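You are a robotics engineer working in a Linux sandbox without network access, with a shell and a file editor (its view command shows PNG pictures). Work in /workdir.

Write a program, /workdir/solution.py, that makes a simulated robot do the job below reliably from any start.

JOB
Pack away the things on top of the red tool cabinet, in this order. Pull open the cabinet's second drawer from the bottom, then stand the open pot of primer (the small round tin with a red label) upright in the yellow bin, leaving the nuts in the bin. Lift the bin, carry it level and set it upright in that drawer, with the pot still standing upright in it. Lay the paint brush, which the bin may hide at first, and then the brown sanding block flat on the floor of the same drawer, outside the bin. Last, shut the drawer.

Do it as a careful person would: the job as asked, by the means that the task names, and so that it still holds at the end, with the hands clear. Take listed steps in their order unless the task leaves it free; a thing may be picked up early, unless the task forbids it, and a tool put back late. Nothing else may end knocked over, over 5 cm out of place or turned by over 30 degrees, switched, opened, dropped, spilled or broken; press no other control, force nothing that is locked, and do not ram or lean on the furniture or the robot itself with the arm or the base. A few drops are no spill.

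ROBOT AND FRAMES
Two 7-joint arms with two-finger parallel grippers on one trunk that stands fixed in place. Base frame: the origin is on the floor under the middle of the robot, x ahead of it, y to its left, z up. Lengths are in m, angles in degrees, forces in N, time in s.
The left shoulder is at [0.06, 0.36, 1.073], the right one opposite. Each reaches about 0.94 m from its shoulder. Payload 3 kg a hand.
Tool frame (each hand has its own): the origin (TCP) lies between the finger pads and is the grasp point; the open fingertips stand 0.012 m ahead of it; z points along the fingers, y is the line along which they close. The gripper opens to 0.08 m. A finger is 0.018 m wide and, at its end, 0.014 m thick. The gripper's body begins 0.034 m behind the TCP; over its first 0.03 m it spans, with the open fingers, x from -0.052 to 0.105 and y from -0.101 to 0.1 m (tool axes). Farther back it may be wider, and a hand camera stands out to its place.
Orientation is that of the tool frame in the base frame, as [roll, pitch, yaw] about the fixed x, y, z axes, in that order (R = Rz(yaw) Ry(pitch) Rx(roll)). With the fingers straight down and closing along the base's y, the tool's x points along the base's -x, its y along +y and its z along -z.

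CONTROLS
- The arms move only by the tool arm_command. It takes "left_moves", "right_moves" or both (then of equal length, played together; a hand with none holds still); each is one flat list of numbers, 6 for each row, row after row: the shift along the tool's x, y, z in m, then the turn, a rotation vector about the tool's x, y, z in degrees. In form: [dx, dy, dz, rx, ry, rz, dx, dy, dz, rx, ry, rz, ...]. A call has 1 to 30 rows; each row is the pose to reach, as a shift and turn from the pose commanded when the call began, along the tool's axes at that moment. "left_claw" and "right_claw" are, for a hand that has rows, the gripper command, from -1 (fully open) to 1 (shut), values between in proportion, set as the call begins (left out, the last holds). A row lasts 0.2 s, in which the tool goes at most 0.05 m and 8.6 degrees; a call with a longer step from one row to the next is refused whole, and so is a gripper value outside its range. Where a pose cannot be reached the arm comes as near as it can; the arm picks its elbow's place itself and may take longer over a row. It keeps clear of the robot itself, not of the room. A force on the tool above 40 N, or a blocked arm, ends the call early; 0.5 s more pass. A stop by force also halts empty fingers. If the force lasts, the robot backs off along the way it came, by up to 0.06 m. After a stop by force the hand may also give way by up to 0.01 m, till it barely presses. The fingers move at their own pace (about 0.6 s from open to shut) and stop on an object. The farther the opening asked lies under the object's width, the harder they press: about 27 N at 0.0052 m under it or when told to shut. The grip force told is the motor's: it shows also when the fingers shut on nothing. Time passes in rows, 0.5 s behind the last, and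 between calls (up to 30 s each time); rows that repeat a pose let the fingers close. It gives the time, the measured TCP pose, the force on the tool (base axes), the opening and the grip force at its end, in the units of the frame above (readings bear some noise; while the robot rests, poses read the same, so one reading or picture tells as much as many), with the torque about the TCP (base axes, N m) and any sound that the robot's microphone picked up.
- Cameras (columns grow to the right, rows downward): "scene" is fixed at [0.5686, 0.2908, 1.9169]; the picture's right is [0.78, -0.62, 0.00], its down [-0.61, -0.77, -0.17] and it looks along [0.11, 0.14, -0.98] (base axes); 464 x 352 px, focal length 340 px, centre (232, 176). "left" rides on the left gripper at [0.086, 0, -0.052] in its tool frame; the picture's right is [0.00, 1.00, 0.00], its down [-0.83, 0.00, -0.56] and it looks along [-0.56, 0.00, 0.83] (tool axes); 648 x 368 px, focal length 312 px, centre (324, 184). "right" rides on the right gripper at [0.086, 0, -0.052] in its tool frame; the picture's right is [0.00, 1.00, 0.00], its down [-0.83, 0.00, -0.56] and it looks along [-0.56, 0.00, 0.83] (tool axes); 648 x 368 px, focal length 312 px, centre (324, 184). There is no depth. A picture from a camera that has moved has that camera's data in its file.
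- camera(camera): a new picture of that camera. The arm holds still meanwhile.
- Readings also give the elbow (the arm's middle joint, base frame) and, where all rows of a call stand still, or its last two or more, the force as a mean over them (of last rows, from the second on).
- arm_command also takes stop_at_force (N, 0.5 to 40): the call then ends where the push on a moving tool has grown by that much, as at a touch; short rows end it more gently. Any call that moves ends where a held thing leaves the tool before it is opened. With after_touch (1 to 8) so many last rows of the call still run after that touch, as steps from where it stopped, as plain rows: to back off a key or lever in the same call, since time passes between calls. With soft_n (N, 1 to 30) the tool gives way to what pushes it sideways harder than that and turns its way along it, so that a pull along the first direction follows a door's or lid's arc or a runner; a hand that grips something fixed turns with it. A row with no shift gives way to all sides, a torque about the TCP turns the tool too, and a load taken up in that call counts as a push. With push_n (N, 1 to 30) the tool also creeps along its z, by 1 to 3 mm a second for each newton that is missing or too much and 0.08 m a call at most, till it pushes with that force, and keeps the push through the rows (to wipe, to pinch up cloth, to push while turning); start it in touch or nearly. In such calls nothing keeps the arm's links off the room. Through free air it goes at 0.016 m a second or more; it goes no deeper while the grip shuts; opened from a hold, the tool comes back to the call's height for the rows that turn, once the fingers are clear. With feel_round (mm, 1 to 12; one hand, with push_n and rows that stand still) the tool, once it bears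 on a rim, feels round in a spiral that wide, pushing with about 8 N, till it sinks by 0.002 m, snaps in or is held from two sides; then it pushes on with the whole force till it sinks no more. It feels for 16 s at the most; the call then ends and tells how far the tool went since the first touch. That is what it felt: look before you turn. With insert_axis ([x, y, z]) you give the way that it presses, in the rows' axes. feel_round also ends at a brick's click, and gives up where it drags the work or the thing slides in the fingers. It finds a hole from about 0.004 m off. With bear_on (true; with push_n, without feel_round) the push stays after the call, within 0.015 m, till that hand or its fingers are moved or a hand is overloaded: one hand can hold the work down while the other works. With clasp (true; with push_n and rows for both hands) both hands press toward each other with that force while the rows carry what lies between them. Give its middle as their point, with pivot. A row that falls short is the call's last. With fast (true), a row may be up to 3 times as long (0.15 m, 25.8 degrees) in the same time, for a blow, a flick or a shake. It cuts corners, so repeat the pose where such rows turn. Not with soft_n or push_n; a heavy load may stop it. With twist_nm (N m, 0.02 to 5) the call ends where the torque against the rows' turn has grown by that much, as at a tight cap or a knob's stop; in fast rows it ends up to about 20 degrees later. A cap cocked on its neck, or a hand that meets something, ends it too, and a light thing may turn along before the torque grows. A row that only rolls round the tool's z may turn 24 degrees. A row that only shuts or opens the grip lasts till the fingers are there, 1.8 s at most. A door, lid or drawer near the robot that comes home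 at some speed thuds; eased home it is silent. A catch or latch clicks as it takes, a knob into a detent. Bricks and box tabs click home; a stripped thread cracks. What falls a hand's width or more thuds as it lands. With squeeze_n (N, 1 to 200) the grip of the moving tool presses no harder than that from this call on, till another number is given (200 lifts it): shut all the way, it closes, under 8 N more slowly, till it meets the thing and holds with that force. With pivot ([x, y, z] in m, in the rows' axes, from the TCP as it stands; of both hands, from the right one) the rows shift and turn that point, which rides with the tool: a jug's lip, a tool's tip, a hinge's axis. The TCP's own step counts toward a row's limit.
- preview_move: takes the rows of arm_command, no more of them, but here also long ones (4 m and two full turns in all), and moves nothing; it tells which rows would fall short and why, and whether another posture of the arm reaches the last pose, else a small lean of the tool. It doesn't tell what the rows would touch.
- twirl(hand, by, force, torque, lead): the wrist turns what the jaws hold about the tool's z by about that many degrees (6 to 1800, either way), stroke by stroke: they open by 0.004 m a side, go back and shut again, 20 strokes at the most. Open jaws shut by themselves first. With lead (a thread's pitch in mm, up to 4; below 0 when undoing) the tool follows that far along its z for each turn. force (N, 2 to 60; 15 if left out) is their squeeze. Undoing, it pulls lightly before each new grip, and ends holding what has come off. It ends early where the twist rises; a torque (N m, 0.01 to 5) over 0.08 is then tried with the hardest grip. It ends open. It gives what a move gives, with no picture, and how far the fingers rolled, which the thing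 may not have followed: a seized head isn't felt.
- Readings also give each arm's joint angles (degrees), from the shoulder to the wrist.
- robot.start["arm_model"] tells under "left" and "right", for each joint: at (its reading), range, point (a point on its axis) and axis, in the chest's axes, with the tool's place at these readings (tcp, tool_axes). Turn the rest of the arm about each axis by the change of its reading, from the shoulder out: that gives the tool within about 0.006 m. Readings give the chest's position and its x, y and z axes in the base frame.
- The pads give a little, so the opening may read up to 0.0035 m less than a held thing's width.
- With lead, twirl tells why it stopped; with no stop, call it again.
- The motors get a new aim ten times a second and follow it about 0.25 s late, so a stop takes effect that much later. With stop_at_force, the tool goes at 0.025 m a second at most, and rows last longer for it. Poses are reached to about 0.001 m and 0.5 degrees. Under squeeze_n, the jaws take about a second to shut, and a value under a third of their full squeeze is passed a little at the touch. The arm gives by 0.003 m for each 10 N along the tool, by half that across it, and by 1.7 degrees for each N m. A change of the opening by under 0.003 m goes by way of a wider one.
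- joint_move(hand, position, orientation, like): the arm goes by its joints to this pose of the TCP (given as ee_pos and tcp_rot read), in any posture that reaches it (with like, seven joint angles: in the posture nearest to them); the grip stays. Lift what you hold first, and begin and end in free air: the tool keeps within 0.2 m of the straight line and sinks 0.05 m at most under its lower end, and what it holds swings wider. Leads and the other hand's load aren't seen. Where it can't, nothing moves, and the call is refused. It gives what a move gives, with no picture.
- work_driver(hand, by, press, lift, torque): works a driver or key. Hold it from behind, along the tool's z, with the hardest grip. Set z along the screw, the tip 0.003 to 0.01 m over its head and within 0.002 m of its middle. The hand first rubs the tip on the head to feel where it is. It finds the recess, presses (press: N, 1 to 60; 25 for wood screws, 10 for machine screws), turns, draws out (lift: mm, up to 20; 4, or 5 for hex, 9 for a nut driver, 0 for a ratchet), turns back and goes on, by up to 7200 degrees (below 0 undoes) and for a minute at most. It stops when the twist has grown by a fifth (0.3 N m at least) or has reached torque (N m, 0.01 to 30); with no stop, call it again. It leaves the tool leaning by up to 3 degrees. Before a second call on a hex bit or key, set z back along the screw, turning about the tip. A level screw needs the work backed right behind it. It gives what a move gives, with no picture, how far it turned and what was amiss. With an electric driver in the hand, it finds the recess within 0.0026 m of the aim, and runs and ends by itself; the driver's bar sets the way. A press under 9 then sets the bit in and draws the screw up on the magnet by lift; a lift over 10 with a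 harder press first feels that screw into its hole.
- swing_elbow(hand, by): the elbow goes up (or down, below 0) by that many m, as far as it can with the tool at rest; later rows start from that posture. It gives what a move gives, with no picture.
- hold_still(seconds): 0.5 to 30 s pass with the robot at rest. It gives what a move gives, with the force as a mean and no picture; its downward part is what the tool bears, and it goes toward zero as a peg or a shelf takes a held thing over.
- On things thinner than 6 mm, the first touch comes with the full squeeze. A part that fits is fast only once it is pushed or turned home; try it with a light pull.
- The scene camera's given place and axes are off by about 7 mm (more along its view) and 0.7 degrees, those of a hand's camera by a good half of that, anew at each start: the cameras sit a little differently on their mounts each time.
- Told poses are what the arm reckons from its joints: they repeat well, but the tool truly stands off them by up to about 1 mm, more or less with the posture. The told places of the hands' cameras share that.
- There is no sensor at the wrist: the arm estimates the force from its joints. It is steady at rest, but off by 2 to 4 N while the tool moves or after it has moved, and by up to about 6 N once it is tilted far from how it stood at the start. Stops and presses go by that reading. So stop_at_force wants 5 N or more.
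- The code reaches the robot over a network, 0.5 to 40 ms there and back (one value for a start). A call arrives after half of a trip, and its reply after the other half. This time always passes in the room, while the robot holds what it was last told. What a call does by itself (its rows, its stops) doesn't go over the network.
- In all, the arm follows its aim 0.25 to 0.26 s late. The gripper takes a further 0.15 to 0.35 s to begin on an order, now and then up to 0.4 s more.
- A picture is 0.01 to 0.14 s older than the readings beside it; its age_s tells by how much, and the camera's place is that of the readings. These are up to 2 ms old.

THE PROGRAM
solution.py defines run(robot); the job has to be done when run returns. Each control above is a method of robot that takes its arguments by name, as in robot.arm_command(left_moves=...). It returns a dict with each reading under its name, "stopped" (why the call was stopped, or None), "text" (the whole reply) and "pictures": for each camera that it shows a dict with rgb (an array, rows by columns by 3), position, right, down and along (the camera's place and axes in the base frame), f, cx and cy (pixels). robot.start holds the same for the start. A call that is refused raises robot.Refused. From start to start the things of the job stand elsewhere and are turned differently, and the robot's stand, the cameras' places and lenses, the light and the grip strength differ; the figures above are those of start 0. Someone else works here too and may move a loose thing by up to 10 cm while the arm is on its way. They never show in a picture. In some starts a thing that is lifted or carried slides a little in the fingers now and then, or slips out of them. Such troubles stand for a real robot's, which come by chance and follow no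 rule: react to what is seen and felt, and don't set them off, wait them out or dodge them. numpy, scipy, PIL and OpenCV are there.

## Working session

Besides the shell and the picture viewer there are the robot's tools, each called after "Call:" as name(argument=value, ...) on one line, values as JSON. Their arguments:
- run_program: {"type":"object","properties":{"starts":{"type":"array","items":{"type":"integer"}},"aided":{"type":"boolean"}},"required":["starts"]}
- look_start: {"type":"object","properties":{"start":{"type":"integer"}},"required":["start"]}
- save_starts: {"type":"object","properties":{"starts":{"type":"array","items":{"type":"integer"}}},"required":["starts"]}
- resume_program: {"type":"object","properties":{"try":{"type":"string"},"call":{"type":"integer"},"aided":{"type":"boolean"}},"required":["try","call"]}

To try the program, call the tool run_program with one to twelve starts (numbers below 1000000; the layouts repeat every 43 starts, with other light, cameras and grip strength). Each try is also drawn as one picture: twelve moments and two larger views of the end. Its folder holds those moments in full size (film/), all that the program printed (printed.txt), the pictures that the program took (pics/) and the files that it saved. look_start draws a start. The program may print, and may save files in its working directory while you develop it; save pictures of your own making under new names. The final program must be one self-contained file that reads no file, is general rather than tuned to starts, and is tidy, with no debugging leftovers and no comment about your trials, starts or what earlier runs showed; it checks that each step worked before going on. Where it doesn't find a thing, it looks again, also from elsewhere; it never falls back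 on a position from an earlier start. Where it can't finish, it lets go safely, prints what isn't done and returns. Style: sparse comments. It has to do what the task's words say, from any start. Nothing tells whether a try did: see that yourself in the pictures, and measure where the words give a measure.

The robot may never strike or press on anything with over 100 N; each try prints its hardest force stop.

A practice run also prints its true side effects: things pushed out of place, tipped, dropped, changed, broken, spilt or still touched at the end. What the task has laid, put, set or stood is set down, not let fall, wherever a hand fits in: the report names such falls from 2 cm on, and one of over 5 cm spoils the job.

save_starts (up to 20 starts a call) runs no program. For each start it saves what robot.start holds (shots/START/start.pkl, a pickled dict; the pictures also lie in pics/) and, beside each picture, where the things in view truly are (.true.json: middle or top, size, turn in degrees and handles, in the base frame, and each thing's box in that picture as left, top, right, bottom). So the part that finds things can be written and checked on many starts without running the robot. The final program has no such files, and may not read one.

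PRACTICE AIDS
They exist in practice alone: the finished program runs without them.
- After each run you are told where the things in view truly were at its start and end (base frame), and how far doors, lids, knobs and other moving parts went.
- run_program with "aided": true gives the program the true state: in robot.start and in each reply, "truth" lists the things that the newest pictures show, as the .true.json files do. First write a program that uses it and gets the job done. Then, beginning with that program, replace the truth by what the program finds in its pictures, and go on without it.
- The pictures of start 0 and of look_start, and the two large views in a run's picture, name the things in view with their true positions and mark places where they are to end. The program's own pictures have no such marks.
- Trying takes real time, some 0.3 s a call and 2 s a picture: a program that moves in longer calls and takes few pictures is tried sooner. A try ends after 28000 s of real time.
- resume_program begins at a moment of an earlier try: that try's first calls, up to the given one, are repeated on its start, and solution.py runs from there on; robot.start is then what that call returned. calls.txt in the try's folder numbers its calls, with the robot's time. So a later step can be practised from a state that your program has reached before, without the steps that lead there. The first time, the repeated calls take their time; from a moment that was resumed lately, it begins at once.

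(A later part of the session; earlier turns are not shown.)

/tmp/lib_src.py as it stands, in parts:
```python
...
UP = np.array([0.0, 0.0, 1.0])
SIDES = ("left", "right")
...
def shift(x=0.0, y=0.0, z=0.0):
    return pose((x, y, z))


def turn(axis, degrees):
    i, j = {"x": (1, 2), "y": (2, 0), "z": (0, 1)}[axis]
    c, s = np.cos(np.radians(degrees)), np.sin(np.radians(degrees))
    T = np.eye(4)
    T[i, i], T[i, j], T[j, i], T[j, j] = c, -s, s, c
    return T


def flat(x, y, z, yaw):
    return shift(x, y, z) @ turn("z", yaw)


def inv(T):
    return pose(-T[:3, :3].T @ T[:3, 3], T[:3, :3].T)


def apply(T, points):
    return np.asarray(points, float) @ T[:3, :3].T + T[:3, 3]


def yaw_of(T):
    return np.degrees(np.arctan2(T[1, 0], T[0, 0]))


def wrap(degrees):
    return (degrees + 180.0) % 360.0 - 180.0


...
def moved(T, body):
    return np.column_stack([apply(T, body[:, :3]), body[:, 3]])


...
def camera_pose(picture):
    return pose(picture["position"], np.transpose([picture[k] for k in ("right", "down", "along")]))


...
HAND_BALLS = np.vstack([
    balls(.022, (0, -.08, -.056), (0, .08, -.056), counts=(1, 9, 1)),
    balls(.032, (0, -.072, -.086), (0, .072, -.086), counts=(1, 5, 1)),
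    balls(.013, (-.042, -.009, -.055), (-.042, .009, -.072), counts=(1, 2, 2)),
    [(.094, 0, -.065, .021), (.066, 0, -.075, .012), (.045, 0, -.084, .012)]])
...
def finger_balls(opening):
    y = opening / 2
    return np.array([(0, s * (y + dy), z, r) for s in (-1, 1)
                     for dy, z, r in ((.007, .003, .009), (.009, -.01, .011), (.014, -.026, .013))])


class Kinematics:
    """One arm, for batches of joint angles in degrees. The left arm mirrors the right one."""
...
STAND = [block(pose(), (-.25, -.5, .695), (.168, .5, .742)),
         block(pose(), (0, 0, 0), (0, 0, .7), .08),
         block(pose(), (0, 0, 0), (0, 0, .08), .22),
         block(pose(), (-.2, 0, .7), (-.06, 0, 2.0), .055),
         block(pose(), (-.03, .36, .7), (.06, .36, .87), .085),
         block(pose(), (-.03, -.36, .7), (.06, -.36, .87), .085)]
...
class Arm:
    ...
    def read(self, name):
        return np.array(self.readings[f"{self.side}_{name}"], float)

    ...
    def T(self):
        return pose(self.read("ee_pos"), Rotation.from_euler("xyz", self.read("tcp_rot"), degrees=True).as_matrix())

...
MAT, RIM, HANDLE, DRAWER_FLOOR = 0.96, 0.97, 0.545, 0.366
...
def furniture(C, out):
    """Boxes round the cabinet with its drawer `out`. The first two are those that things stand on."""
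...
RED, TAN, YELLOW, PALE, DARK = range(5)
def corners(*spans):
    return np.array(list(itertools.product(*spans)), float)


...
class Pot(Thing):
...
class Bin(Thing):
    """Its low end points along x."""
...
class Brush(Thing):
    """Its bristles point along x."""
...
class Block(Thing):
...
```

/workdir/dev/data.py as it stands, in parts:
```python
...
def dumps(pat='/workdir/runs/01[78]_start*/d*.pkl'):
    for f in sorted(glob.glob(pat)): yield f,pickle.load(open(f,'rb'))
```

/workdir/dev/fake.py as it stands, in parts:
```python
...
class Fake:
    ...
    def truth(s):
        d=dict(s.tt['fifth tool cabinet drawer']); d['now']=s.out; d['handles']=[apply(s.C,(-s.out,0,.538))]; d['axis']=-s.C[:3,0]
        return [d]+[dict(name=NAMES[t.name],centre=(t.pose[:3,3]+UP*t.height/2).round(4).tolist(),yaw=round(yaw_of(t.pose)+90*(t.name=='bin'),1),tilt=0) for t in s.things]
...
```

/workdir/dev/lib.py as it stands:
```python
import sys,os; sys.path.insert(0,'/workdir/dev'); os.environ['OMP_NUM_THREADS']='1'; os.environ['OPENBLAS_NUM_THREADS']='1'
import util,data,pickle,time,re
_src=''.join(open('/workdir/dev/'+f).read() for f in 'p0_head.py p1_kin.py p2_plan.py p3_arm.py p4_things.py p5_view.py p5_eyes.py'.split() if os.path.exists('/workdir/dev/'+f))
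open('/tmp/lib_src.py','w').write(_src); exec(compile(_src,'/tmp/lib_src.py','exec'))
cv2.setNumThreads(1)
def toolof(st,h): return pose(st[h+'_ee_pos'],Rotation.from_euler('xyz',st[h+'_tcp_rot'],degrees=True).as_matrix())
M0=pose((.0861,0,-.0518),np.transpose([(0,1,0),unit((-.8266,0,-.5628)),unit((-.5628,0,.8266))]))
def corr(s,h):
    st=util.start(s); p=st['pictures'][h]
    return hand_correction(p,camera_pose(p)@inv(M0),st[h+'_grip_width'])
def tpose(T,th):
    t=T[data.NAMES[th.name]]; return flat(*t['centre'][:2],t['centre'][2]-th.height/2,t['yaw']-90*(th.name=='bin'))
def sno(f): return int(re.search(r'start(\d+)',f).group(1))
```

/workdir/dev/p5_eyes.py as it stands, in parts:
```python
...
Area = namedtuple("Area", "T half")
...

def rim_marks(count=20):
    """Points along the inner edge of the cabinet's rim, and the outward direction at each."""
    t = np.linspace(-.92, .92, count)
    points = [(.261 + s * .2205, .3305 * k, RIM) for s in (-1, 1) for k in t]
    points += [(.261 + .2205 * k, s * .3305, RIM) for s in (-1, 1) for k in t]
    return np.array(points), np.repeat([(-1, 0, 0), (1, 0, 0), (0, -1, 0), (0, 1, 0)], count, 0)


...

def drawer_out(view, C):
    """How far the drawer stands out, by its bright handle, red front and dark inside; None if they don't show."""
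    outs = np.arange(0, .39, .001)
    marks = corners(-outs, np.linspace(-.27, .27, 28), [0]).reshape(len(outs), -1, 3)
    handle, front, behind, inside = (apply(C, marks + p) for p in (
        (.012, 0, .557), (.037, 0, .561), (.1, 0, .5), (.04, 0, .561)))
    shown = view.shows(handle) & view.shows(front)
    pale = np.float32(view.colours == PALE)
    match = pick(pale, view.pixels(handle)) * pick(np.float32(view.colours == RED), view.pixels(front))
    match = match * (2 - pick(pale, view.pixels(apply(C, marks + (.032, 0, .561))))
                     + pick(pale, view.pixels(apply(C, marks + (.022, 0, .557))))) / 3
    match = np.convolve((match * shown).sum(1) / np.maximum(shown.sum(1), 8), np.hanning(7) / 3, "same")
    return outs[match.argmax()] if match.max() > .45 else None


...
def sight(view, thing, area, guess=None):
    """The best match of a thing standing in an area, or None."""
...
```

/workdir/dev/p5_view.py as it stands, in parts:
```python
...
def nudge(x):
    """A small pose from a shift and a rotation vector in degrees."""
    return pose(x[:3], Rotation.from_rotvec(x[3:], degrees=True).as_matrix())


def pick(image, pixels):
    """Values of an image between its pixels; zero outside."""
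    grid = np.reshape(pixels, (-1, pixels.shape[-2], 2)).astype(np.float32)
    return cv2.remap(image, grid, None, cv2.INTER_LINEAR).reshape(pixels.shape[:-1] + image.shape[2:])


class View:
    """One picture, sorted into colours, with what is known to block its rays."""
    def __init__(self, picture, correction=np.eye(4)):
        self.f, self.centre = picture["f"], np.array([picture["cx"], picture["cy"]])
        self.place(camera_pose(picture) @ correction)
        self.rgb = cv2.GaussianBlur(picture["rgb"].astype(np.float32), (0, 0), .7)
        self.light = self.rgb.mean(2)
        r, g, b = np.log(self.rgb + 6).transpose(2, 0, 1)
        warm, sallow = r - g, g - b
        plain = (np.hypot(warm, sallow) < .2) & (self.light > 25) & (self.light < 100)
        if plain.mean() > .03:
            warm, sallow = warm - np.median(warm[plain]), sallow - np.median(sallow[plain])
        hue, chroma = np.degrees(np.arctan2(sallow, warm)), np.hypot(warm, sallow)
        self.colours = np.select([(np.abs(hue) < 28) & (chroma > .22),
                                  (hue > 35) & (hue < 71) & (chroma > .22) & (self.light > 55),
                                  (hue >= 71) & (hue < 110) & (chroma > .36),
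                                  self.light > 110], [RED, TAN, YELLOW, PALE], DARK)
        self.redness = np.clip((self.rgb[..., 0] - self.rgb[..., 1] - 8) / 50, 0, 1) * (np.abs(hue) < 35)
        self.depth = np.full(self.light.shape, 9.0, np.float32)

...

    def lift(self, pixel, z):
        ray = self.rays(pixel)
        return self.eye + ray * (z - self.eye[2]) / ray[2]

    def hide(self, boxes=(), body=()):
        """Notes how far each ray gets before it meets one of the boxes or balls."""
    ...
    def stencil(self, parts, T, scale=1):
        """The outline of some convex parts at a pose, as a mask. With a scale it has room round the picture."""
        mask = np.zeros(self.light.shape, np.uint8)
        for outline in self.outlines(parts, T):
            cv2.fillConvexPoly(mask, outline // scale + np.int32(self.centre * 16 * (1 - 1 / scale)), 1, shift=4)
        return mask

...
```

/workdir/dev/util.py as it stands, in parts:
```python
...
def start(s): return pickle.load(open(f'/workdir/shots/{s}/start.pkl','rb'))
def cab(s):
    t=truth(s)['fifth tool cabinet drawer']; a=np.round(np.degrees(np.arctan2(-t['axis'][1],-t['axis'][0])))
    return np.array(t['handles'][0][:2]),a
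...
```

View /tmp/m.png

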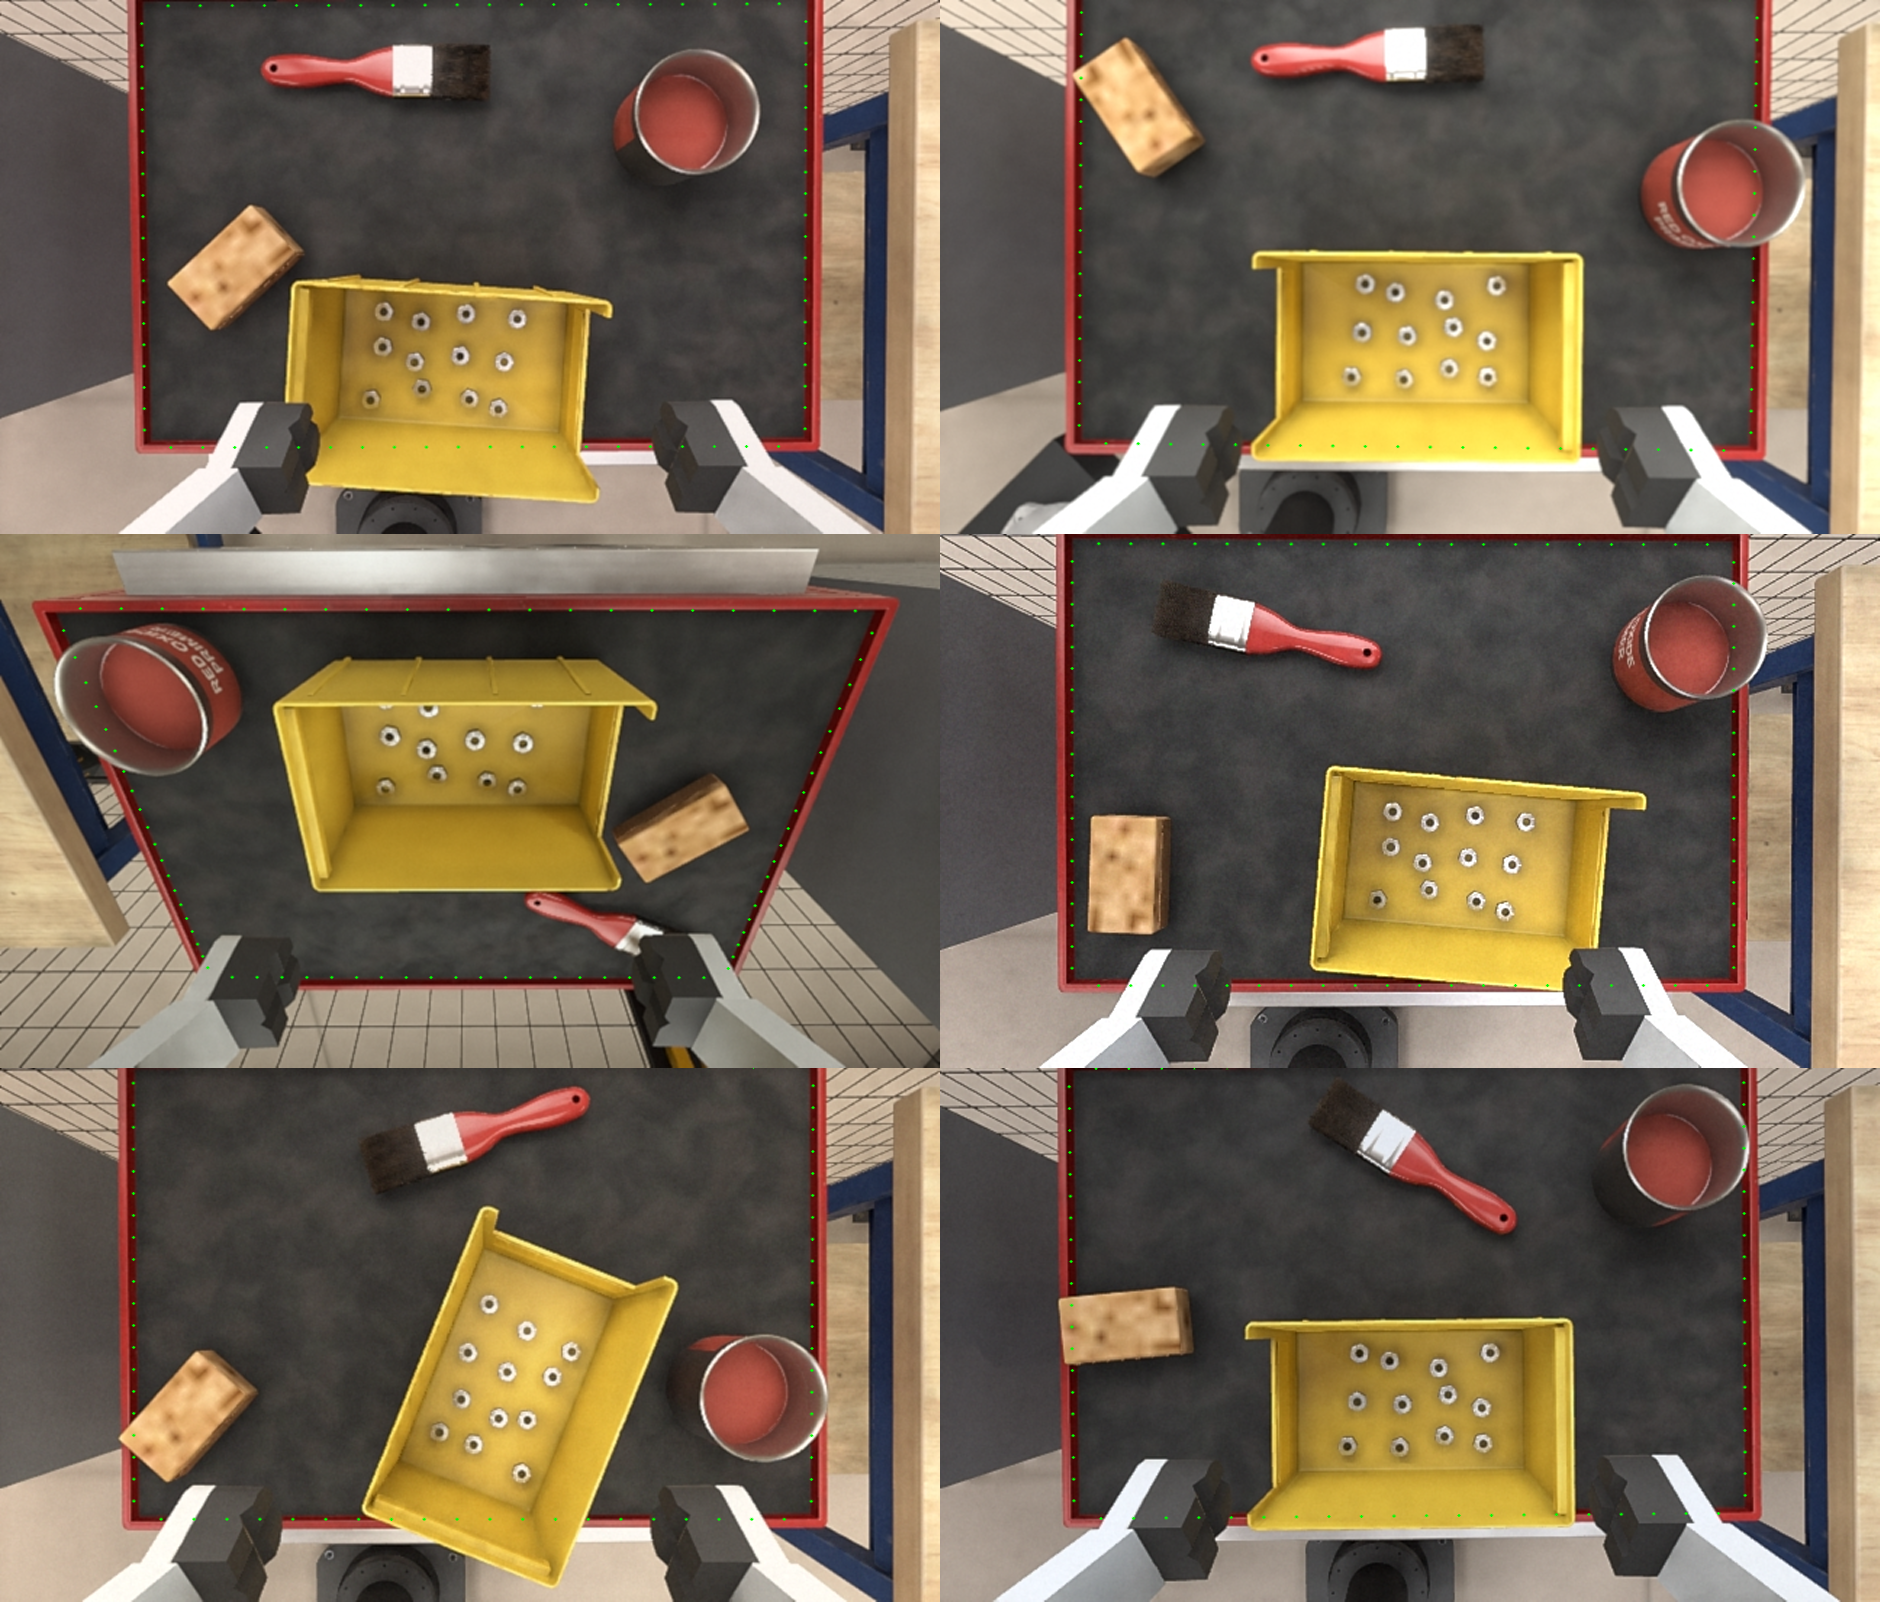

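```bash
cd /workdir/dev; python3 - <<'E'
s=open('p5_eyes.py').read()
old=s[s.index("def rim_marks"):s.index("def drawer_out")]
new='''def rim_marks(count=40):
    """Points along the middle of the cabinet's rim, and the outward direction at each."""
    t = np.linspace(-.94, .94, count)
    points = [(.26 + s * .225, .335 * k, RIM) for s in (-1, 1) for k in t]
    points += [(.26 + .225 * k, s * .335, RIM) for s in (-1, 1) for k in t]
    return np.array(points), np.repeat([(-1, 0, 0), (1, 0, 0), (0, -1, 0), (0, 1, 0)], count, 0)


def guess_cabinet(view):
    """The cabinet's pose, by sliding the rim over a map of the picture at the rim's height."""
    cell, (points, outward) = .006, rim_marks()
    xs, ys = np.arange(-.2, 1.7, cell), np.arange(-1.3, 1.3, cell)
    grid = corners(xs, ys, [RIM]).reshape(len(xs), len(ys), 3)
    red = cv2.dilate(pick(np.minimum(view.redness, .5), view.pixels(grid)), np.ones((2, 2)))
    dark = pick(np.float32(view.colours == DARK), view.pixels(grid))
    found = []
    for yaw in np.arange(-90, 90, 1.5):
        score = 0
        for image, width, weight in ((red, 0, 1), (red, -.02, -1), (dark, -.025, .15)):
            kernel = np.zeros((151, 151), np.float32)
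            cells = apply(turn("z", yaw), points - (.26, 0, 0) + width * outward)[:, :2] / cell
            kernel[tuple(cells.round().astype(int).T + 75)] = weight / len(cells)
            score = score + cv2.filter2D(image, -1, kernel, borderType=cv2.BORDER_CONSTANT)
        best = np.unravel_index(score.argmax(), score.shape)
        found.append((score[best], *grid[best][:2], yaw))
    _, x, y, yaw = max(found)
    if (x, y) @ turn("z", yaw)[:2, 0] < 0:
        yaw += 180
    return flat(x, y, 0, yaw) @ shift(x=-.26)


def fit_rim(view, C, camera_doubt, cabinet_doubt, pivot=np.eye(4)):
    """Moves camera and cabinet, each as far as it is in doubt (m, degrees), till the rim fits the picture.

    Gives the camera's change, the cabinet's pose and the share of each of the four sides that was seen."""
    told, (points, outward) = view.T, rim_marks()
    doubts = np.concatenate([np.repeat(camera_doubt, 3), np.repeat(cabinet_doubt, (2, 1))])
    noise = np.linalg.norm(apply(C, (.26, 0, RIM)) - view.eye) / view.f
    band = np.repeat([-.5, 1, -.5], 20) / 20

    def place(x):
        change = pivot @ nudge(x[:6]) @ inv(pivot)
        view.place(told @ change)
        return change, C @ flat(.26 + x[6], x[7], 0, x[8]) @ shift(x=-.26)

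    def misses(x):
        back = inv(place(x)[1])
        return ((apply(back, view.lift(pixels, RIM)) - points) * outward).sum(1)

    x = np.zeros(9)
    for reach in (.06, .03, .02):
        offsets = np.arange(-reach, reach, .0005)[:, None]
        cabinet = place(x)[1]
        across = view.pixels(apply(cabinet, points[:, None] + offsets * outward[:, None]))
        ridge = cv2.filter2D(pick(view.redness, across), -1, band[None])[:, 30:-30]
        pixels = across[np.arange(len(points)), ridge.argmax(1) + 30]
        seen = (ridge.max(1) > .12) & (pick(np.ones_like(view.light), across)[:, 26:-26].min(1) > (reach < .03) - .01)
        for scale in (6, 1):
            x = least_squares(lambda x: np.concatenate([np.arcsinh(misses(x)[seen] / noise / scale), x / doubts]),
                              x, x_scale=doubts).x
    seen &= np.abs(misses(x)) < 2 * noise
    return *place(x), seen.reshape(4, -1).mean(1)


'''
open('p5_eyes.py','w').write(s.replace(old,new))
s=open('p5_view.py').read()
s=s.replace("np.clip((self.rgb[..., 0] - self.rgb[..., 1] - 8) / 50, 0, 1)","np.clip((self.rgb[..., 0] - self.rgb[..., 1] - 8) / 100, 0, 1)")
s=s.replace('''    def lift(self, pixel, z):
        ray = self.rays(pixel)
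        return self.eye + ray * (z - self.eye[2]) / ray[2]
''','''    def lift(self, pixels, z):
        rays = self.rays(pixels)
        return self.eye + rays * (z - self.eye[2]) / rays[..., 2:]
''')
open('p5_view.py','w').write(s)
E
cat > g1.py <<'E'
from lib import *
from multiprocessing import Pool
def one(s):
    st=util.start(s); o,a=util.cab(s); Ct=flat(*o,0,a); t=time.process_time()
    v=View(st['pictures']['scene']); G=guess_cabinet(v); _,C,m=fit_rim(v,G,(.007,.7),(.05,5)); t=time.process_time()-t
    D=inv(Ct)@C; K,_,m2=fit_rim(View(st['pictures']['scene']),Ct,(.007,.7),(.001,.1))
    return s,m,D[:2,3]*1000,yaw_of(D),t,K,m2
if __name__=='__main__':
    R=Pool(2).map(one,range(60)); pickle.dump({r[0]:r[5] for r in R},open('/tmp/scorr.pkl','wb'))
    X=np.array([[*r[2],r[3],r[1].mean(),r[6].mean(),*r[5][:3,3]*1000,*Rotation.from_matrix(r[5][:3,:3]).as_rotvec(degrees=True),r[4]] for r in R])
    np.set_printoptions(suppress=True,linewidth=200); print(X.mean(0).round(2),X.std(0).round(2),X.min(0).round(2),X.max(0).round(2),sep='\n')
E
python3 g1.py
cat > g3.py <<'E'
from lib import *
CC=pickle.load(open('/tmp/corr.pkl','rb'))
for f,d in data.dumps():
    if 'overview' in f:
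      for doubt in (.01,.3):
        v=View(d['pic'],CC[sno(f),d['cam']]); K,C,m=fit_rim(v,d['cab']@flat(.02,-.015,0,1),(.0007,doubt),(.05,5),shift(0,.038,.082)); D=inv(d['cab'])@C; print(f[-35:],m.round(2),(D[:2,3]*1000).round(1),'%.2f'%yaw_of(D),Rotation.from_matrix(K[:3,:3]).as_rotvec(degrees=True).round(2))
E
python3 g3.py
```

```text
[-5.98  0.7  -0.02  0.86  0.86  0.29 -3.94  1.02 -0.26  0.08 -0.04  2.63]
[6.43 6.82 0.33 0.12 0.12 3.98 4.2  6.72 0.34 0.33 0.33 0.26]
[-18.8  -13.43  -0.75   0.58   0.57  -8.4  -10.9  -13.18  -0.87  -0.57  -0.77   2.28]
[14.29 14.06  0.74  1.    1.    9.53 10.51 14.79  0.5   0.85  0.75  3.24]
8_start0/d012_left_overview_pot.pkl [0.3 0.  1.  1. ] [ 8.5 -2.7] 0.14 [-0.  0.  0.]
8_start0/d012_left_overview_pot.pkl [0.3 0.  1.  1. ] [ 4.7 -3.6] 0.14 [-0.49  0.08 -0.  ]
_start14/d012_left_overview_pot.pkl [0.18 0.   0.75 0.95] [ 4.3 -0.5] 0.09 [-0.  0. -0.]
_start14/d012_left_overview_pot.pkl [0.18 0.   0.75 0.95] [ 3.7 -1.1] 0.11 [-0.07  0.05 -0.  ]
_start2/d009_right_overview_pot.pkl [1.   0.65 0.75 0.95] [ 1.5 -3.4] 0.34 [0. 0. 0.]
_start2/d009_right_overview_pot.pkl [1.   0.65 0.75 0.98] [-0.1 -1.9] 0.30 [0.26 0.08 0.05]
start23/d011_right_overview_pot.pkl [0.62 0.   0.78 1.  ] [4.9 0.9] -0.03 [-0.  0. -0.]
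start23/d011_right_overview_pot.pkl [0.62 0.   0.78 1.  ] [2.  2.6] -0.14 [-0.33 -0.13 -0.  ]
start27/d012_right_overview_pot.pkl [0.38 0.   0.85 0.95] [ 4.2 -2.2] 0.36 [ 0. -0. -0.]
start27/d012_right_overview_pot.pkl [0.35 0.   0.85 0.95] [5. 0.] 0.37 [ 0.08 -0.21 -0.  ]
_start8/d011_right_overview_pot.pkl [0.12 0.   0.98 0.85] [ 5.2 -2.1] 0.13 [0. 0. 0.]
_start8/d011_right_overview_pot.pkl [0.12 0.   0.98 0.85] [ 7.3 -2.8] 0.14 [ 0.27  0.06 -0.  ]
```

```bash
cd /workdir/dev; cat > g2.py <<'E'
from lib import *
CC=pickle.load(open('/tmp/corr.pkl','rb')); SC=pickle.load(open('/tmp/scorr.pkl','rb'))
V=[];S=[]
for s in range(60):
    st=util.start(s); o,a=util.cab(s)
    for h in SIDES: V.append((View(st['pictures'][h],CC[s,h]),flat(*o,0,a)))
    S.append((View(st['pictures']['scene'],SC[s]),flat(*o,0,a)))
for f,d in data.dumps():
    if 'overview' in f or 'hover' in f: V.append((View(d['pic'],CC[sno(f),d['cam']]),d['cab']))
pts,out=rim_marks(40); ds=np.arange(-.03,.0301,.00025)[:,None]; cols=[]
for k in range(4):
  for VV,mx in ((V,.42),(S,2)):
    rows=[]
    for v,C in VV:
        P,o=pts[k*40:k*40+40],out[k*40]; px=v.pixels(apply(C,P[:,None]+ds*o)); dist=np.linalg.norm(apply(C,P)-v.eye,axis=1)
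        ok=(dist<mx)&(pick(v.redness,px).max(1)>.3)&(pick(v.light,px).min(1)>1)
        if ok.sum()>5: rows.append(((apply(inv(C),v.eye)-P[0])@o,np.median(pick(v.rgb,px)[ok],0)))
    rows.sort(key=lambda r:r[0]); im=np.array([r[1] for r in rows]).astype(np.uint8)[:,:,::-1]; im=cv2.resize(im,(im.shape[1],480),interpolation=cv2.INTER_NEAREST)
    im[::6,100]=im[::6,140]=(0,255,0); cols.append(im); print(k,len(rows),np.round([rows[0][0],rows[len(rows)//2][0],rows[-1][0]],2))
cv2.imwrite('/tmp/m.png',np.vstack([np.hstack(cols[0::2]),np.hstack(cols[1::2])]))
E
python3 g2.py
```

```text
0 117 [-0.24  0.16  0.32]
0 60 [0.04 0.22 0.57]
1 6 [-0.19 -0.07 -0.07]
1 60 [-1.02 -0.67 -0.49]
2 35 [-0.31 -0.12 -0.01]
2 59 [-0.69 -0.33  0.18]
3 43 [-0.17 -0.05  0.13]
3 59 [-0.85 -0.35  0.02]
```

View /tmp/m.png

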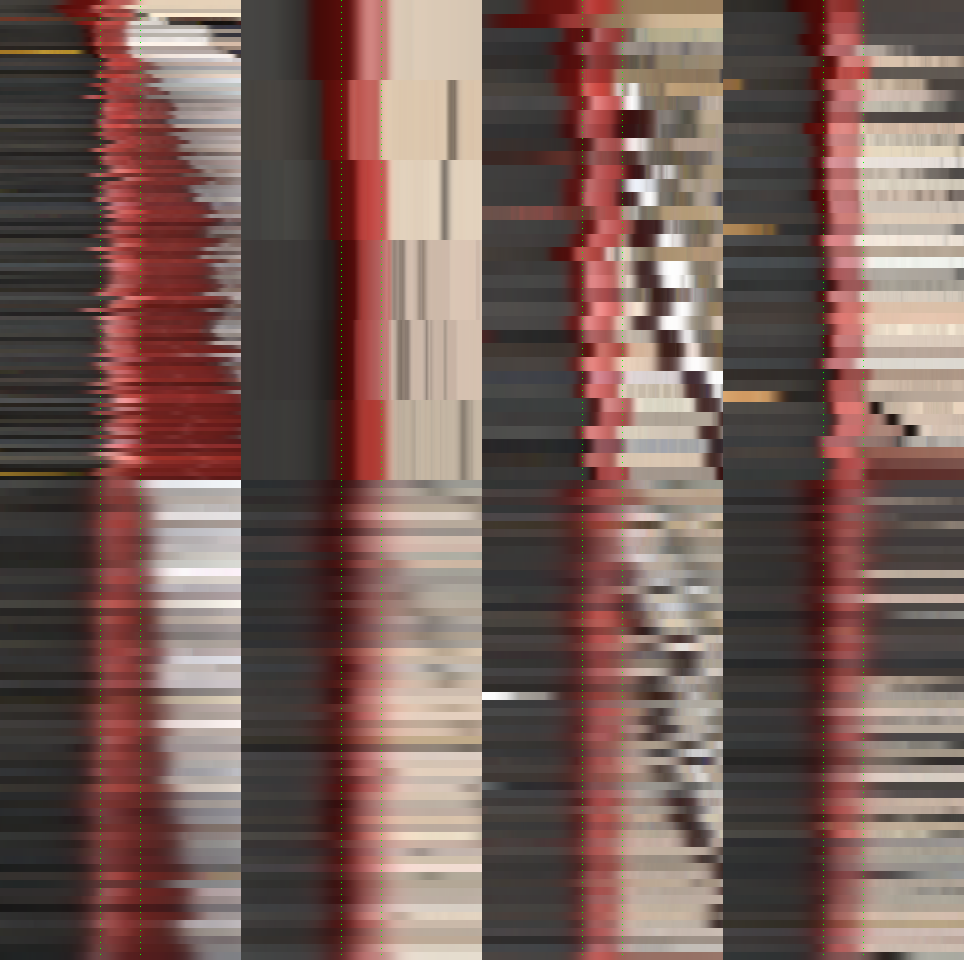

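```bash
cd /workdir/dev; python3 - <<'E'
s=open('p5_view.py').read()
s=s.replace("np.clip((self.rgb[..., 0] - self.rgb[..., 1] - 8) / 100, 0, 1) * (np.abs(hue) < 35)","np.clip(warm / .35 - .3, 0, 1) * (np.abs(hue) < 35) * self.rgb[..., 0] / 200")
open('p5_view.py','w').write(s)
s=open('p5_eyes.py').read()
s=s.replace("(.26 + s * .225, .335 * k, RIM)","(.2607 + s * .2255, .335 * k, RIM)")
open('p5_eyes.py','w').write(s)
E
python3 g1.py; python3 g3.py
cat > g5.py <<'E'
from lib import *
from multiprocessing import Pool
CC=pickle.load(open('/tmp/corr.pkl','rb')); SC=pickle.load(open('/tmp/scorr.pkl','rb'))
def areas(C,out): return Area(C@shift(.26,0,MAT),(.214,.324)),Area(C@shift((.044-out+.03)/2,0,DRAWER_FLOOR),((out-.014)/2,.285))
def test(job):
    kind,key=job; R=[]
    if kind=='start':
        s,c=key; st=util.start(s); o,a=util.cab(s); C=flat(*o,0,a); T=util.truth(s); pic=st['pictures'][c]; out=0; tag='start'; name=f'{s}{c}'
        body=np.vstack([np.column_stack([(b:=Kinematics(h,st).body(np.array(st[h+'_joint angles']),HAND_BALLS))[0][0],b[1]+.01]) for h in SIDES if h!=c]); w=.08
    else:
        d=pickle.load(open(key,'rb')); s=sno(key); c=d['cam']; C=d['cab']; T=d['truth']; pic=d['pic']; out=T['fifth tool cabinet drawer']['now']; tag=d['tag']; name=key[14:-4]; body=np.zeros((0,4)); w=.08
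    v=View(pic,SC[s] if c=='scene' else CC[s,c])
    if c!='scene': body=np.vstack([body,moved(camera_pose(pic)@inv(M0),finger_balls(w))+(0,0,0,.003)])
    v.hide(furniture(C,out)[:12]+STAND[:1],body); top,dr=areas(C,out); P,B,Br,Bl=Pot(),Bin(),Brush(),Block()
    for th in (B,P,Br,Bl):
        if data.NAMES[th.name] not in T or (kind!='start' and data.NAMES[th.name] not in d['seen']): continue
        if T[data.NAMES[th.name]]['tilt']>10: continue
        tp=tpose(T,th); A=top if tp[2,3]>.9 else dr
        if th is P and np.linalg.norm((tp-tpose(T,B))[:2,3])<.06: A=Area(tpose(T,B)@shift(z=.013),(.11,.068))
        t=time.process_time(); r=sight(v,th,A); t=time.process_time()-t
        if r is None: R.append((name,c,tag,th.name,None)); continue
        dy=wrap((yaw_of(r.pose)-yaw_of(tp))*360/th.period)*th.period/360 if th.period else 0
        R.append((name,c,tag,th.name,(r.pose-tp)[:3,3]*1000,dy,r.fit,r.shown,t,np.linalg.norm(v.eye-tp[:3,3]),v.T[:3,:3].T@(r.pose-tp)[:3,3]*1000,tp[2,3]))
        if th is P and r.fit>.6: v.depth[cv2.dilate(v.stencil(P.looks[1][0],r.pose),np.ones((3,3)))>0]=0
    return R
if __name__=='__main__':
    J=[('start',(s,'scene')) for s in range(0,60,2)]+[('dump',f) for f in sorted(data.glob.glob('/workdir/runs/01[78]_start*/d*.pkl')) if re.search('survey|overview|hover|indrawer',f)]
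    R=sum(Pool(2).map(test,J,1),[]); pickle.dump(R,open('/tmp/R.pkl','wb'))
E
time python3 g5.py
cat > g6.py <<'E'
import pickle,numpy as np,sys
R=pickle.load(open('/tmp/R.pkl','rb')); G={}
for r in R:
    k=(r[3],r[2].split('_')[0]+('' if r[4] is None or r[11]>.9 else '-dr')+('*' if r[2].endswith(r[3].replace(' ','')) and 'hover' in r[2] else '')); G.setdefault(k,[]).append(r)
for k in sorted(G):
    ok=[r for r in G[k] if r[4] is not None and r[6]>.6 and r[7]>.3]
    if not ok: print(k,len(G[k]),'none'); continue
    e=np.array([np.hypot(*r[4][:2]) for r in ok]); a=np.abs([r[5] for r in ok])
    print(k,f'{len(ok)}/{len(G[k])}','err %.1f max %.1f'%(np.median(e),e.max()),'yaw %.1f max %.1f'%(np.median(a),a.max()),'fit %.2f min %.2f'%(np.median([r[6] for r in ok]),min(r[6] for r in ok)),'shown %.2f'%np.median([r[7] for r in ok]),'t %.1f'%np.mean([r[8] for r in ok]),'cam',np.median([r[10] for r in ok],0).round(1))
for r in R:
    if r[4] is not None and r[6]>.6 and r[7]>.3 and (np.hypot(*r[4][:2])>12 or abs(r[5])>7): print('BAD',r[0],r[3],r[4].round(),'%.0f fit %.2f shown %.2f'%r[5:8])
    elif len(sys.argv)>1 and (r[4] is None or r[6]<=.6 or r[7]<=.3) and ('survey' in r[2] or r[2].endswith(r[3].replace(' ','')) or 'overview' in r[2] or 'indrawer' in r[2]): print('MISS',r[0],r[3],r[4] if r[4] is None else (r[4].round(),'%.0f fit %.2f shown %.2f'%r[5:8]))
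E
python3 g6.py
```

```text
[ 0.57  1.74 -0.07  0.87  0.87  0.64  0.91  1.02 -0.03  0.07 -0.08  3.51]
[6.7  6.76 0.34 0.11 0.11 3.57 4.05 6.99 0.35 0.33 0.31 0.17]
[-14.18 -11.84  -0.78   0.6    0.6  -10.53  -6.57 -15.49  -0.84  -0.67  -0.77   3.16]
[22.15 14.75  0.71  1.    1.    8.   15.82 16.19  0.7   0.79  0.7   4.08]
8_start0/d012_left_overview_pot.pkl [0.3  0.   0.98 1.  ] [ 8.3 -2.8] 0.17 [-0.  0.  0.]
8_start0/d012_left_overview_pot.pkl [0.28 0.   0.98 1.  ] [ 4.1 -3.2] 0.17 [-0.52  0.04 -0.  ]
_start14/d012_left_overview_pot.pkl [0.18 0.   0.78 0.98] [ 3.9 -0.6] 0.11 [-0.  0.  0.]
_start14/d012_left_overview_pot.pkl [0.18 0.   0.78 0.98] [ 3.4 -0.6] 0.13 [-0.08 -0.01 -0.  ]
_start2/d009_right_overview_pot.pkl [1.   0.65 0.78 0.98] [ 0.9 -3.3] 0.31 [0.01 0.   0.  ]
_start2/d009_right_overview_pot.pkl [1.   0.68 0.75 0.98] [-1.7 -1.1] 0.25 [0.4  0.12 0.07]
start23/d011_right_overview_pot.pkl [0.65 0.   0.8  1.  ] [2.8 0.6] 0.03 [-0.  0. -0.]
start23/d011_right_overview_pot.pkl [0.65 0.   0.85 1.  ] [-0.7  1.7] -0.11 [-0.4  -0.05 -0.  ]
start27/d012_right_overview_pot.pkl [0.4  0.   0.85 0.98] [ 4.1 -2.2] 0.40 [-0. -0. -0.]
start27/d012_right_overview_pot.pkl [0.38 0.   0.85 0.98] [ 3.9 -0. ] 0.44 [-0.03 -0.22 -0.  ]
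_start8/d011_right_overview_pot.pkl [0.12 0.   0.98 0.88] [ 4.8 -2.4] 0.22 [ 0. -0.  0.]
_start8/d011_right_overview_pot.pkl [0.12 0.   0.98 0.9 ] [ 7.  -1.8] 0.19 [ 0.27 -0.05 -0.  ]
('bin', 'hover') 20 none
('bin', 'hover*') 8/9 err 5.9 max 48.0 yaw 1.0 max 90.0 fit 0.92 min 0.88 shown 0.42 t 0.3 cam [-0.5  0.  -0.6]
('bin', 'indrawer-dr') 3/3 err 3.5 max 3.5 yaw 0.7 max 0.7 fit 0.92 min 0.92 shown 0.79 t 0.3 cam [-1.  -2.6  0.2]
('bin', 'overview') 6/6 err 3.6 max 6.1 yaw 0.3 max 0.7 fit 0.95 min 0.94 shown 0.92 t 0.3 cam [ 0.1 -3.  -0.5]
('bin', 'start') 30/30 err 3.2 max 9.3 yaw 1.0 max 180.0 fit 0.95 min 0.91 shown 0.88 t 0.2 cam [ 1.2  0.5 -0.7]
('bin', 'survey') 32/35 err 3.3 max 6.5 yaw 1.2 max 2.7 fit 0.94 min 0.91 shown 0.89 t 0.2 cam [-0.3  1.8 -1.2]
('bin', 'survey-dr') 19/19 err 1.8 max 9.9 yaw 1.0 max 180.0 fit 0.81 min 0.74 shown 0.62 t 0.2 cam [ 0.7 -0.5  0.7]
('brush', 'hover') 8/21 err 372.0 max 450.5 yaw 95.2 max 140.7 fit 0.77 min 0.61 shown 0.51 t 0.3 cam [ -0.6 260.9 177.6]
('brush', 'hover*') 6/8 err 1.5 max 2.3 yaw 0.3 max 0.7 fit 0.93 min 0.91 shown 0.85 t 0.2 cam [-1.1 -0.1 -0.5]
('brush', 'indrawer-dr') 3/3 err 4.7 max 6.7 yaw 0.7 max 1.7 fit 0.95 min 0.93 shown 0.88 t 0.2 cam [-0.1 -2.9 -0.5]
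('brush', 'overview') 6/6 err 4.0 max 7.0 yaw 1.0 max 2.0 fit 0.94 min 0.93 shown 0.88 t 0.3 cam [-0.9 -2.4 -0.5]
('brush', 'start') 30/30 err 2.7 max 533.3 yaw 1.7 max 118.0 fit 0.96 min 0.67 shown 0.76 t 0.2 cam [-0.1 -1.5 -0. ]
('brush', 'survey') 40/41 err 4.4 max 529.5 yaw 1.0 max 113.0 fit 0.97 min 0.65 shown 0.79 t 0.2 cam [ 1.  -0.1 -0.5]
('brush', 'survey-dr') 9/9 err 4.5 max 7.0 yaw 1.0 max 1.7 fit 0.98 min 0.97 shown 0.70 t 0.1 cam [ 0.9  2.5 -1.2]
('pot', 'hover') 8/20 err 1.9 max 4.0 yaw 0.0 max 0.0 fit 0.98 min 0.97 shown 0.89 t 0.2 cam [-0.8 -1.  -1.3]
('pot', 'hover*') 9/9 err 2.1 max 36.9 yaw 0.0 max 0.0 fit 0.93 min 0.80 shown 0.95 t 0.3 cam [ 0.2 -1.7 -0.8]
('pot', 'indrawer-dr') 3/3 err 4.4 max 7.4 yaw 0.0 max 0.0 fit 0.99 min 0.98 shown 0.93 t 0.2 cam [-1.5 -1.5 -2. ]
('pot', 'overview') 6/6 err 3.2 max 4.8 yaw 0.0 max 0.0 fit 0.95 min 0.91 shown 0.95 t 0.3 cam [-0.6 -2.8 -0. ]
('pot', 'start') 30/30 err 1.6 max 433.2 yaw 0.0 max 0.0 fit 0.98 min 0.65 shown 0.80 t 0.2 cam [-0.4 -1.   0.3]
('pot', 'survey') 32/36 err 2.4 max 423.7 yaw 0.0 max 0.0 fit 0.98 min 0.65 shown 0.83 t 0.2 cam [-0.4 -0.7  0.1]
('pot', 'survey-dr') 15/17 err 8.7 max 17.7 yaw 0.0 max 0.0 fit 0.93 min 0.84 shown 0.45 t 0.2 cam [-1.6  6.8 -3.5]
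('sanding block', 'hover') 10/33 err 1.8 max 8.3 yaw 0.5 max 2.3 fit 0.99 min 0.92 shown 0.93 t 0.1 cam [0.  0.2 0.1]
('sanding block', 'indrawer-dr') 4/4 err 4.7 max 6.1 yaw 0.5 max 2.0 fit 0.92 min 0.83 shown 0.83 t 0.1 cam [-2.3 -1.   0. ]
('sanding block', 'overview') 6/6 err 2.8 max 6.6 yaw 0.5 max 3.0 fit 0.99 min 0.88 shown 0.92 t 0.1 cam [-0.2 -1.  -0. ]
('sanding block', 'start') 27/30 err 2.9 max 7.0 yaw 1.0 max 7.3 fit 0.98 min 0.92 shown 0.84 t 0.1 cam [-0.9 -2.4  0.8]
('sanding block', 'survey') 47/49 err 2.4 max 4.7 yaw 1.0 max 2.3 fit 0.99 min 0.98 shown 0.89 t 0.1 cam [-0.8 -1.8  0.7]
('sanding block', 'survey-dr') 9/9 err 2.8 max 20.5 yaw 0.7 max 2.7 fit 0.98 min 0.75 shown 0.80 t 0.1 cam [-0.2  0.6 -0.2]
BAD 2scene pot [203. 371.   0.] 0 fit 0.65 shown 0.41
BAD 2scene brush [-322. -425.    0.] 118 fit 0.70 shown 0.80
BAD 6scene bin [ 2. -6.  0.] -179 fit 0.93 shown 0.81
BAD 8scene pot [-60. 215.   0.] 0 fit 0.68 shown 0.45
BAD 8scene brush [  76. -252.    0.] -50 fit 0.75 shown 0.69
BAD 12scene bin [ 3. -9.  0.] -179 fit 0.93 shown 0.72
BAD 22scene pot [-78. 258.   0.] 0 fit 0.71 shown 0.45
BAD 22scene brush [  51. -233.    0.] 114 fit 0.80 shown 0.56
BAD 22scene sanding block [-3.  6.  0.] -7 fit 0.97 shown 0.32
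BAD 26scene pot [  4. 433.   0.] 0 fit 0.67 shown 0.43
BAD 26scene brush [  14. -451.    0.] 49 fit 0.82 shown 0.75
BAD 28scene pot [158. 202.   0.] 0 fit 0.80 shown 0.59
BAD 28scene brush [-160. -210.    0.] -9 fit 0.73 shown 0.61
BAD 38scene pot [101. 369.   0.] 0 fit 0.70 shown 0.43
BAD 38scene brush [-145. -364.    0.] 32 fit 0.67 shown 0.62
BAD 48scene bin [ 1. -9.  0.] -178 fit 0.94 shown 0.77
BAD 50scene bin [ 0. -6.  0.] -179 fit 0.94 shown 0.88
BAD 52scene bin [ 0. -6.  0.] -179 fit 0.94 shown 0.87
BAD 54scene bin [ 3. -4.  0.] 180 fit 0.93 shown 0.88
BAD 017_start36/d093_left_hover_bin bin [ 42. -23.   0.] -90 fit 0.88 shown 0.36
BAD 017_start36/d093_left_hover_bin brush [-120.  371.    0.] -140 fit 0.73 shown 0.53
BAD 017_start36/d213_scene_survey pot [-12.   3.   2.] 0 fit 0.93 shown 0.66
BAD 017_start36/d213_scene_survey sanding block [-20.   3.   0.] -3 fit 0.75 shown 0.41
BAD 018_start0/d064_left_hover_pot pot [-31.  21.   0.] 0 fit 0.80 shown 0.57
BAD 018_start0/d123_left_hover_bin bin [19. 25.  0.] 77 fit 0.88 shown 0.51
BAD 018_start0/d123_left_hover_bin brush [ 325. -248.    0.] 99 fit 0.86 shown 0.48
BAD 018_start0/d150_scene_survey bin [ 7.  5. -1.] -180 fit 0.81 shown 0.60
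BAD 018_start0/d172_scene_survey bin [ 7.  5. -1.] -180 fit 0.81 shown 0.61
BAD 018_start0/d209_scene_survey bin [ 8.  4. -1.] 179 fit 0.81 shown 0.61
BAD 018_start0/d242_scene_survey bin [ 9.  3. -1.] -180 fit 0.81 shown 0.61
BAD 018_start14/d067_left_hover_bin bin [10. -8.  0.] 0 fit 0.98 shown 0.63
BAD 018_start14/d067_left_hover_bin brush [  99. -340.    0.] -107 fit 0.61 shown 0.78
BAD 018_start2/d005_scene_survey pot [203. 372.   0.] 0 fit 0.65 shown 0.41
BAD 018_start2/d005_scene_survey brush [-326. -417.    0.] 109 fit 0.67 shown 0.78
BAD 018_start2/d045_scene_survey pot [203. 372.   0.] 0 fit 0.65 shown 0.41
BAD 018_start2/d045_scene_survey brush [-326. -417.    0.] 108 fit 0.67 shown 0.79
BAD 018_start2/d071_scene_survey pot [203. 372.   0.] 0 fit 0.66 shown 0.42
BAD 018_start2/d071_scene_survey brush [-327. -417.    0.] 113 fit 0.69 shown 0.80
BAD 018_start2/d275_scene_survey pot [-18.  -0.   2.] 0 fit 0.93 shown 0.66
BAD 018_start23/d006_scene_survey pot [-24. 358.   0.] 0 fit 0.72 shown 0.46
BAD 018_start23/d006_scene_survey brush [ -50. -370.    0.] 51 fit 0.71 shown 0.65
BAD 018_start23/d043_scene_survey pot [-23. 359.   0.] 0 fit 0.71 shown 0.45
BAD 018_start23/d043_scene_survey brush [ -55. -373.    0.] 61 fit 0.65 shown 0.67
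BAD 018_start23/d072_scene_survey pot [-23. 338.   0.] 0 fit 0.72 shown 0.45
BAD 018_start23/d072_scene_survey brush [ -55. -373.    0.] 59 fit 0.67 shown 0.69
BAD 018_start23/d109_right_hover_bin brush [ 76. 140.   0.] 27 fit 0.73 shown 0.46
BAD 018_start27/d107_right_hover_bin brush [-274.  316.    0.] 91 fit 0.81 shown 0.33
BAD 018_start27/d293_scene_survey pot [-12.  -2.   2.] 0 fit 0.84 shown 0.38
BAD 018_start8/d006_scene_survey pot [-62. 215.   0.] 0 fit 0.66 shown 0.42
BAD 018_start8/d006_scene_survey brush [  75. -256.    0.] -52 fit 0.77 shown 0.70
BAD 018_start8/d048_scene_survey pot [-61. 215.   0.] 0 fit 0.67 shown 0.44
BAD 018_start8/d048_scene_survey brush [  78. -248.    0.] -45 fit 0.76 shown 0.72
BAD 018_start8/d072_scene_survey pot [-61. 215.   0.] 0 fit 0.67 shown 0.42
BAD 018_start8/d072_scene_survey brush [  78. -253.    0.] -49 fit 0.77 shown 0.74
BAD 018_start8/d111_right_hover_bin brush [-316.  321.    0.] 141 fit 0.69 shown 0.49
real	0m56.854s
user	1m35.109s
sys	0m6.771s
```

```bash
cd /workdir/dev; cat > g7.py <<'E'
from lib import *
SC=pickle.load(open('/tmp/scorr.pkl','rb')); PAL=np.array([(0,0,255),(255,140,0),(0,220,220),(255,255,255),(40,40,40)],np.uint8); ims=[]
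for s in (2,8,22,23,26,28,38,1,14,13,3,15):
    st=util.start(s); v=View(st['pictures']['scene'],SC[s]); T=tpose(util.truth(s),Pot()); c=np.int32(v.pixels(T[:3,3]+.05*UP))
    cut=lambda im: cv2.resize(cv2.copyMakeBorder(im,40,40,40,40,0)[c[1]+8:c[1]+72,c[0]+8:c[0]+72],None,fx=4.5,fy=4.5,interpolation=cv2.INTER_NEAREST)
    ims.append(np.hstack([cut(st['pictures']['scene']['rgb'][:,:,::-1]),cut(PAL[v.colours])]))
cv2.imwrite('/tmp/m.png',np.vstack([np.hstack(ims[i:i+3]) for i in range(0,12,3)]))
E
python3 g7.py
```

```text
(no output)
```

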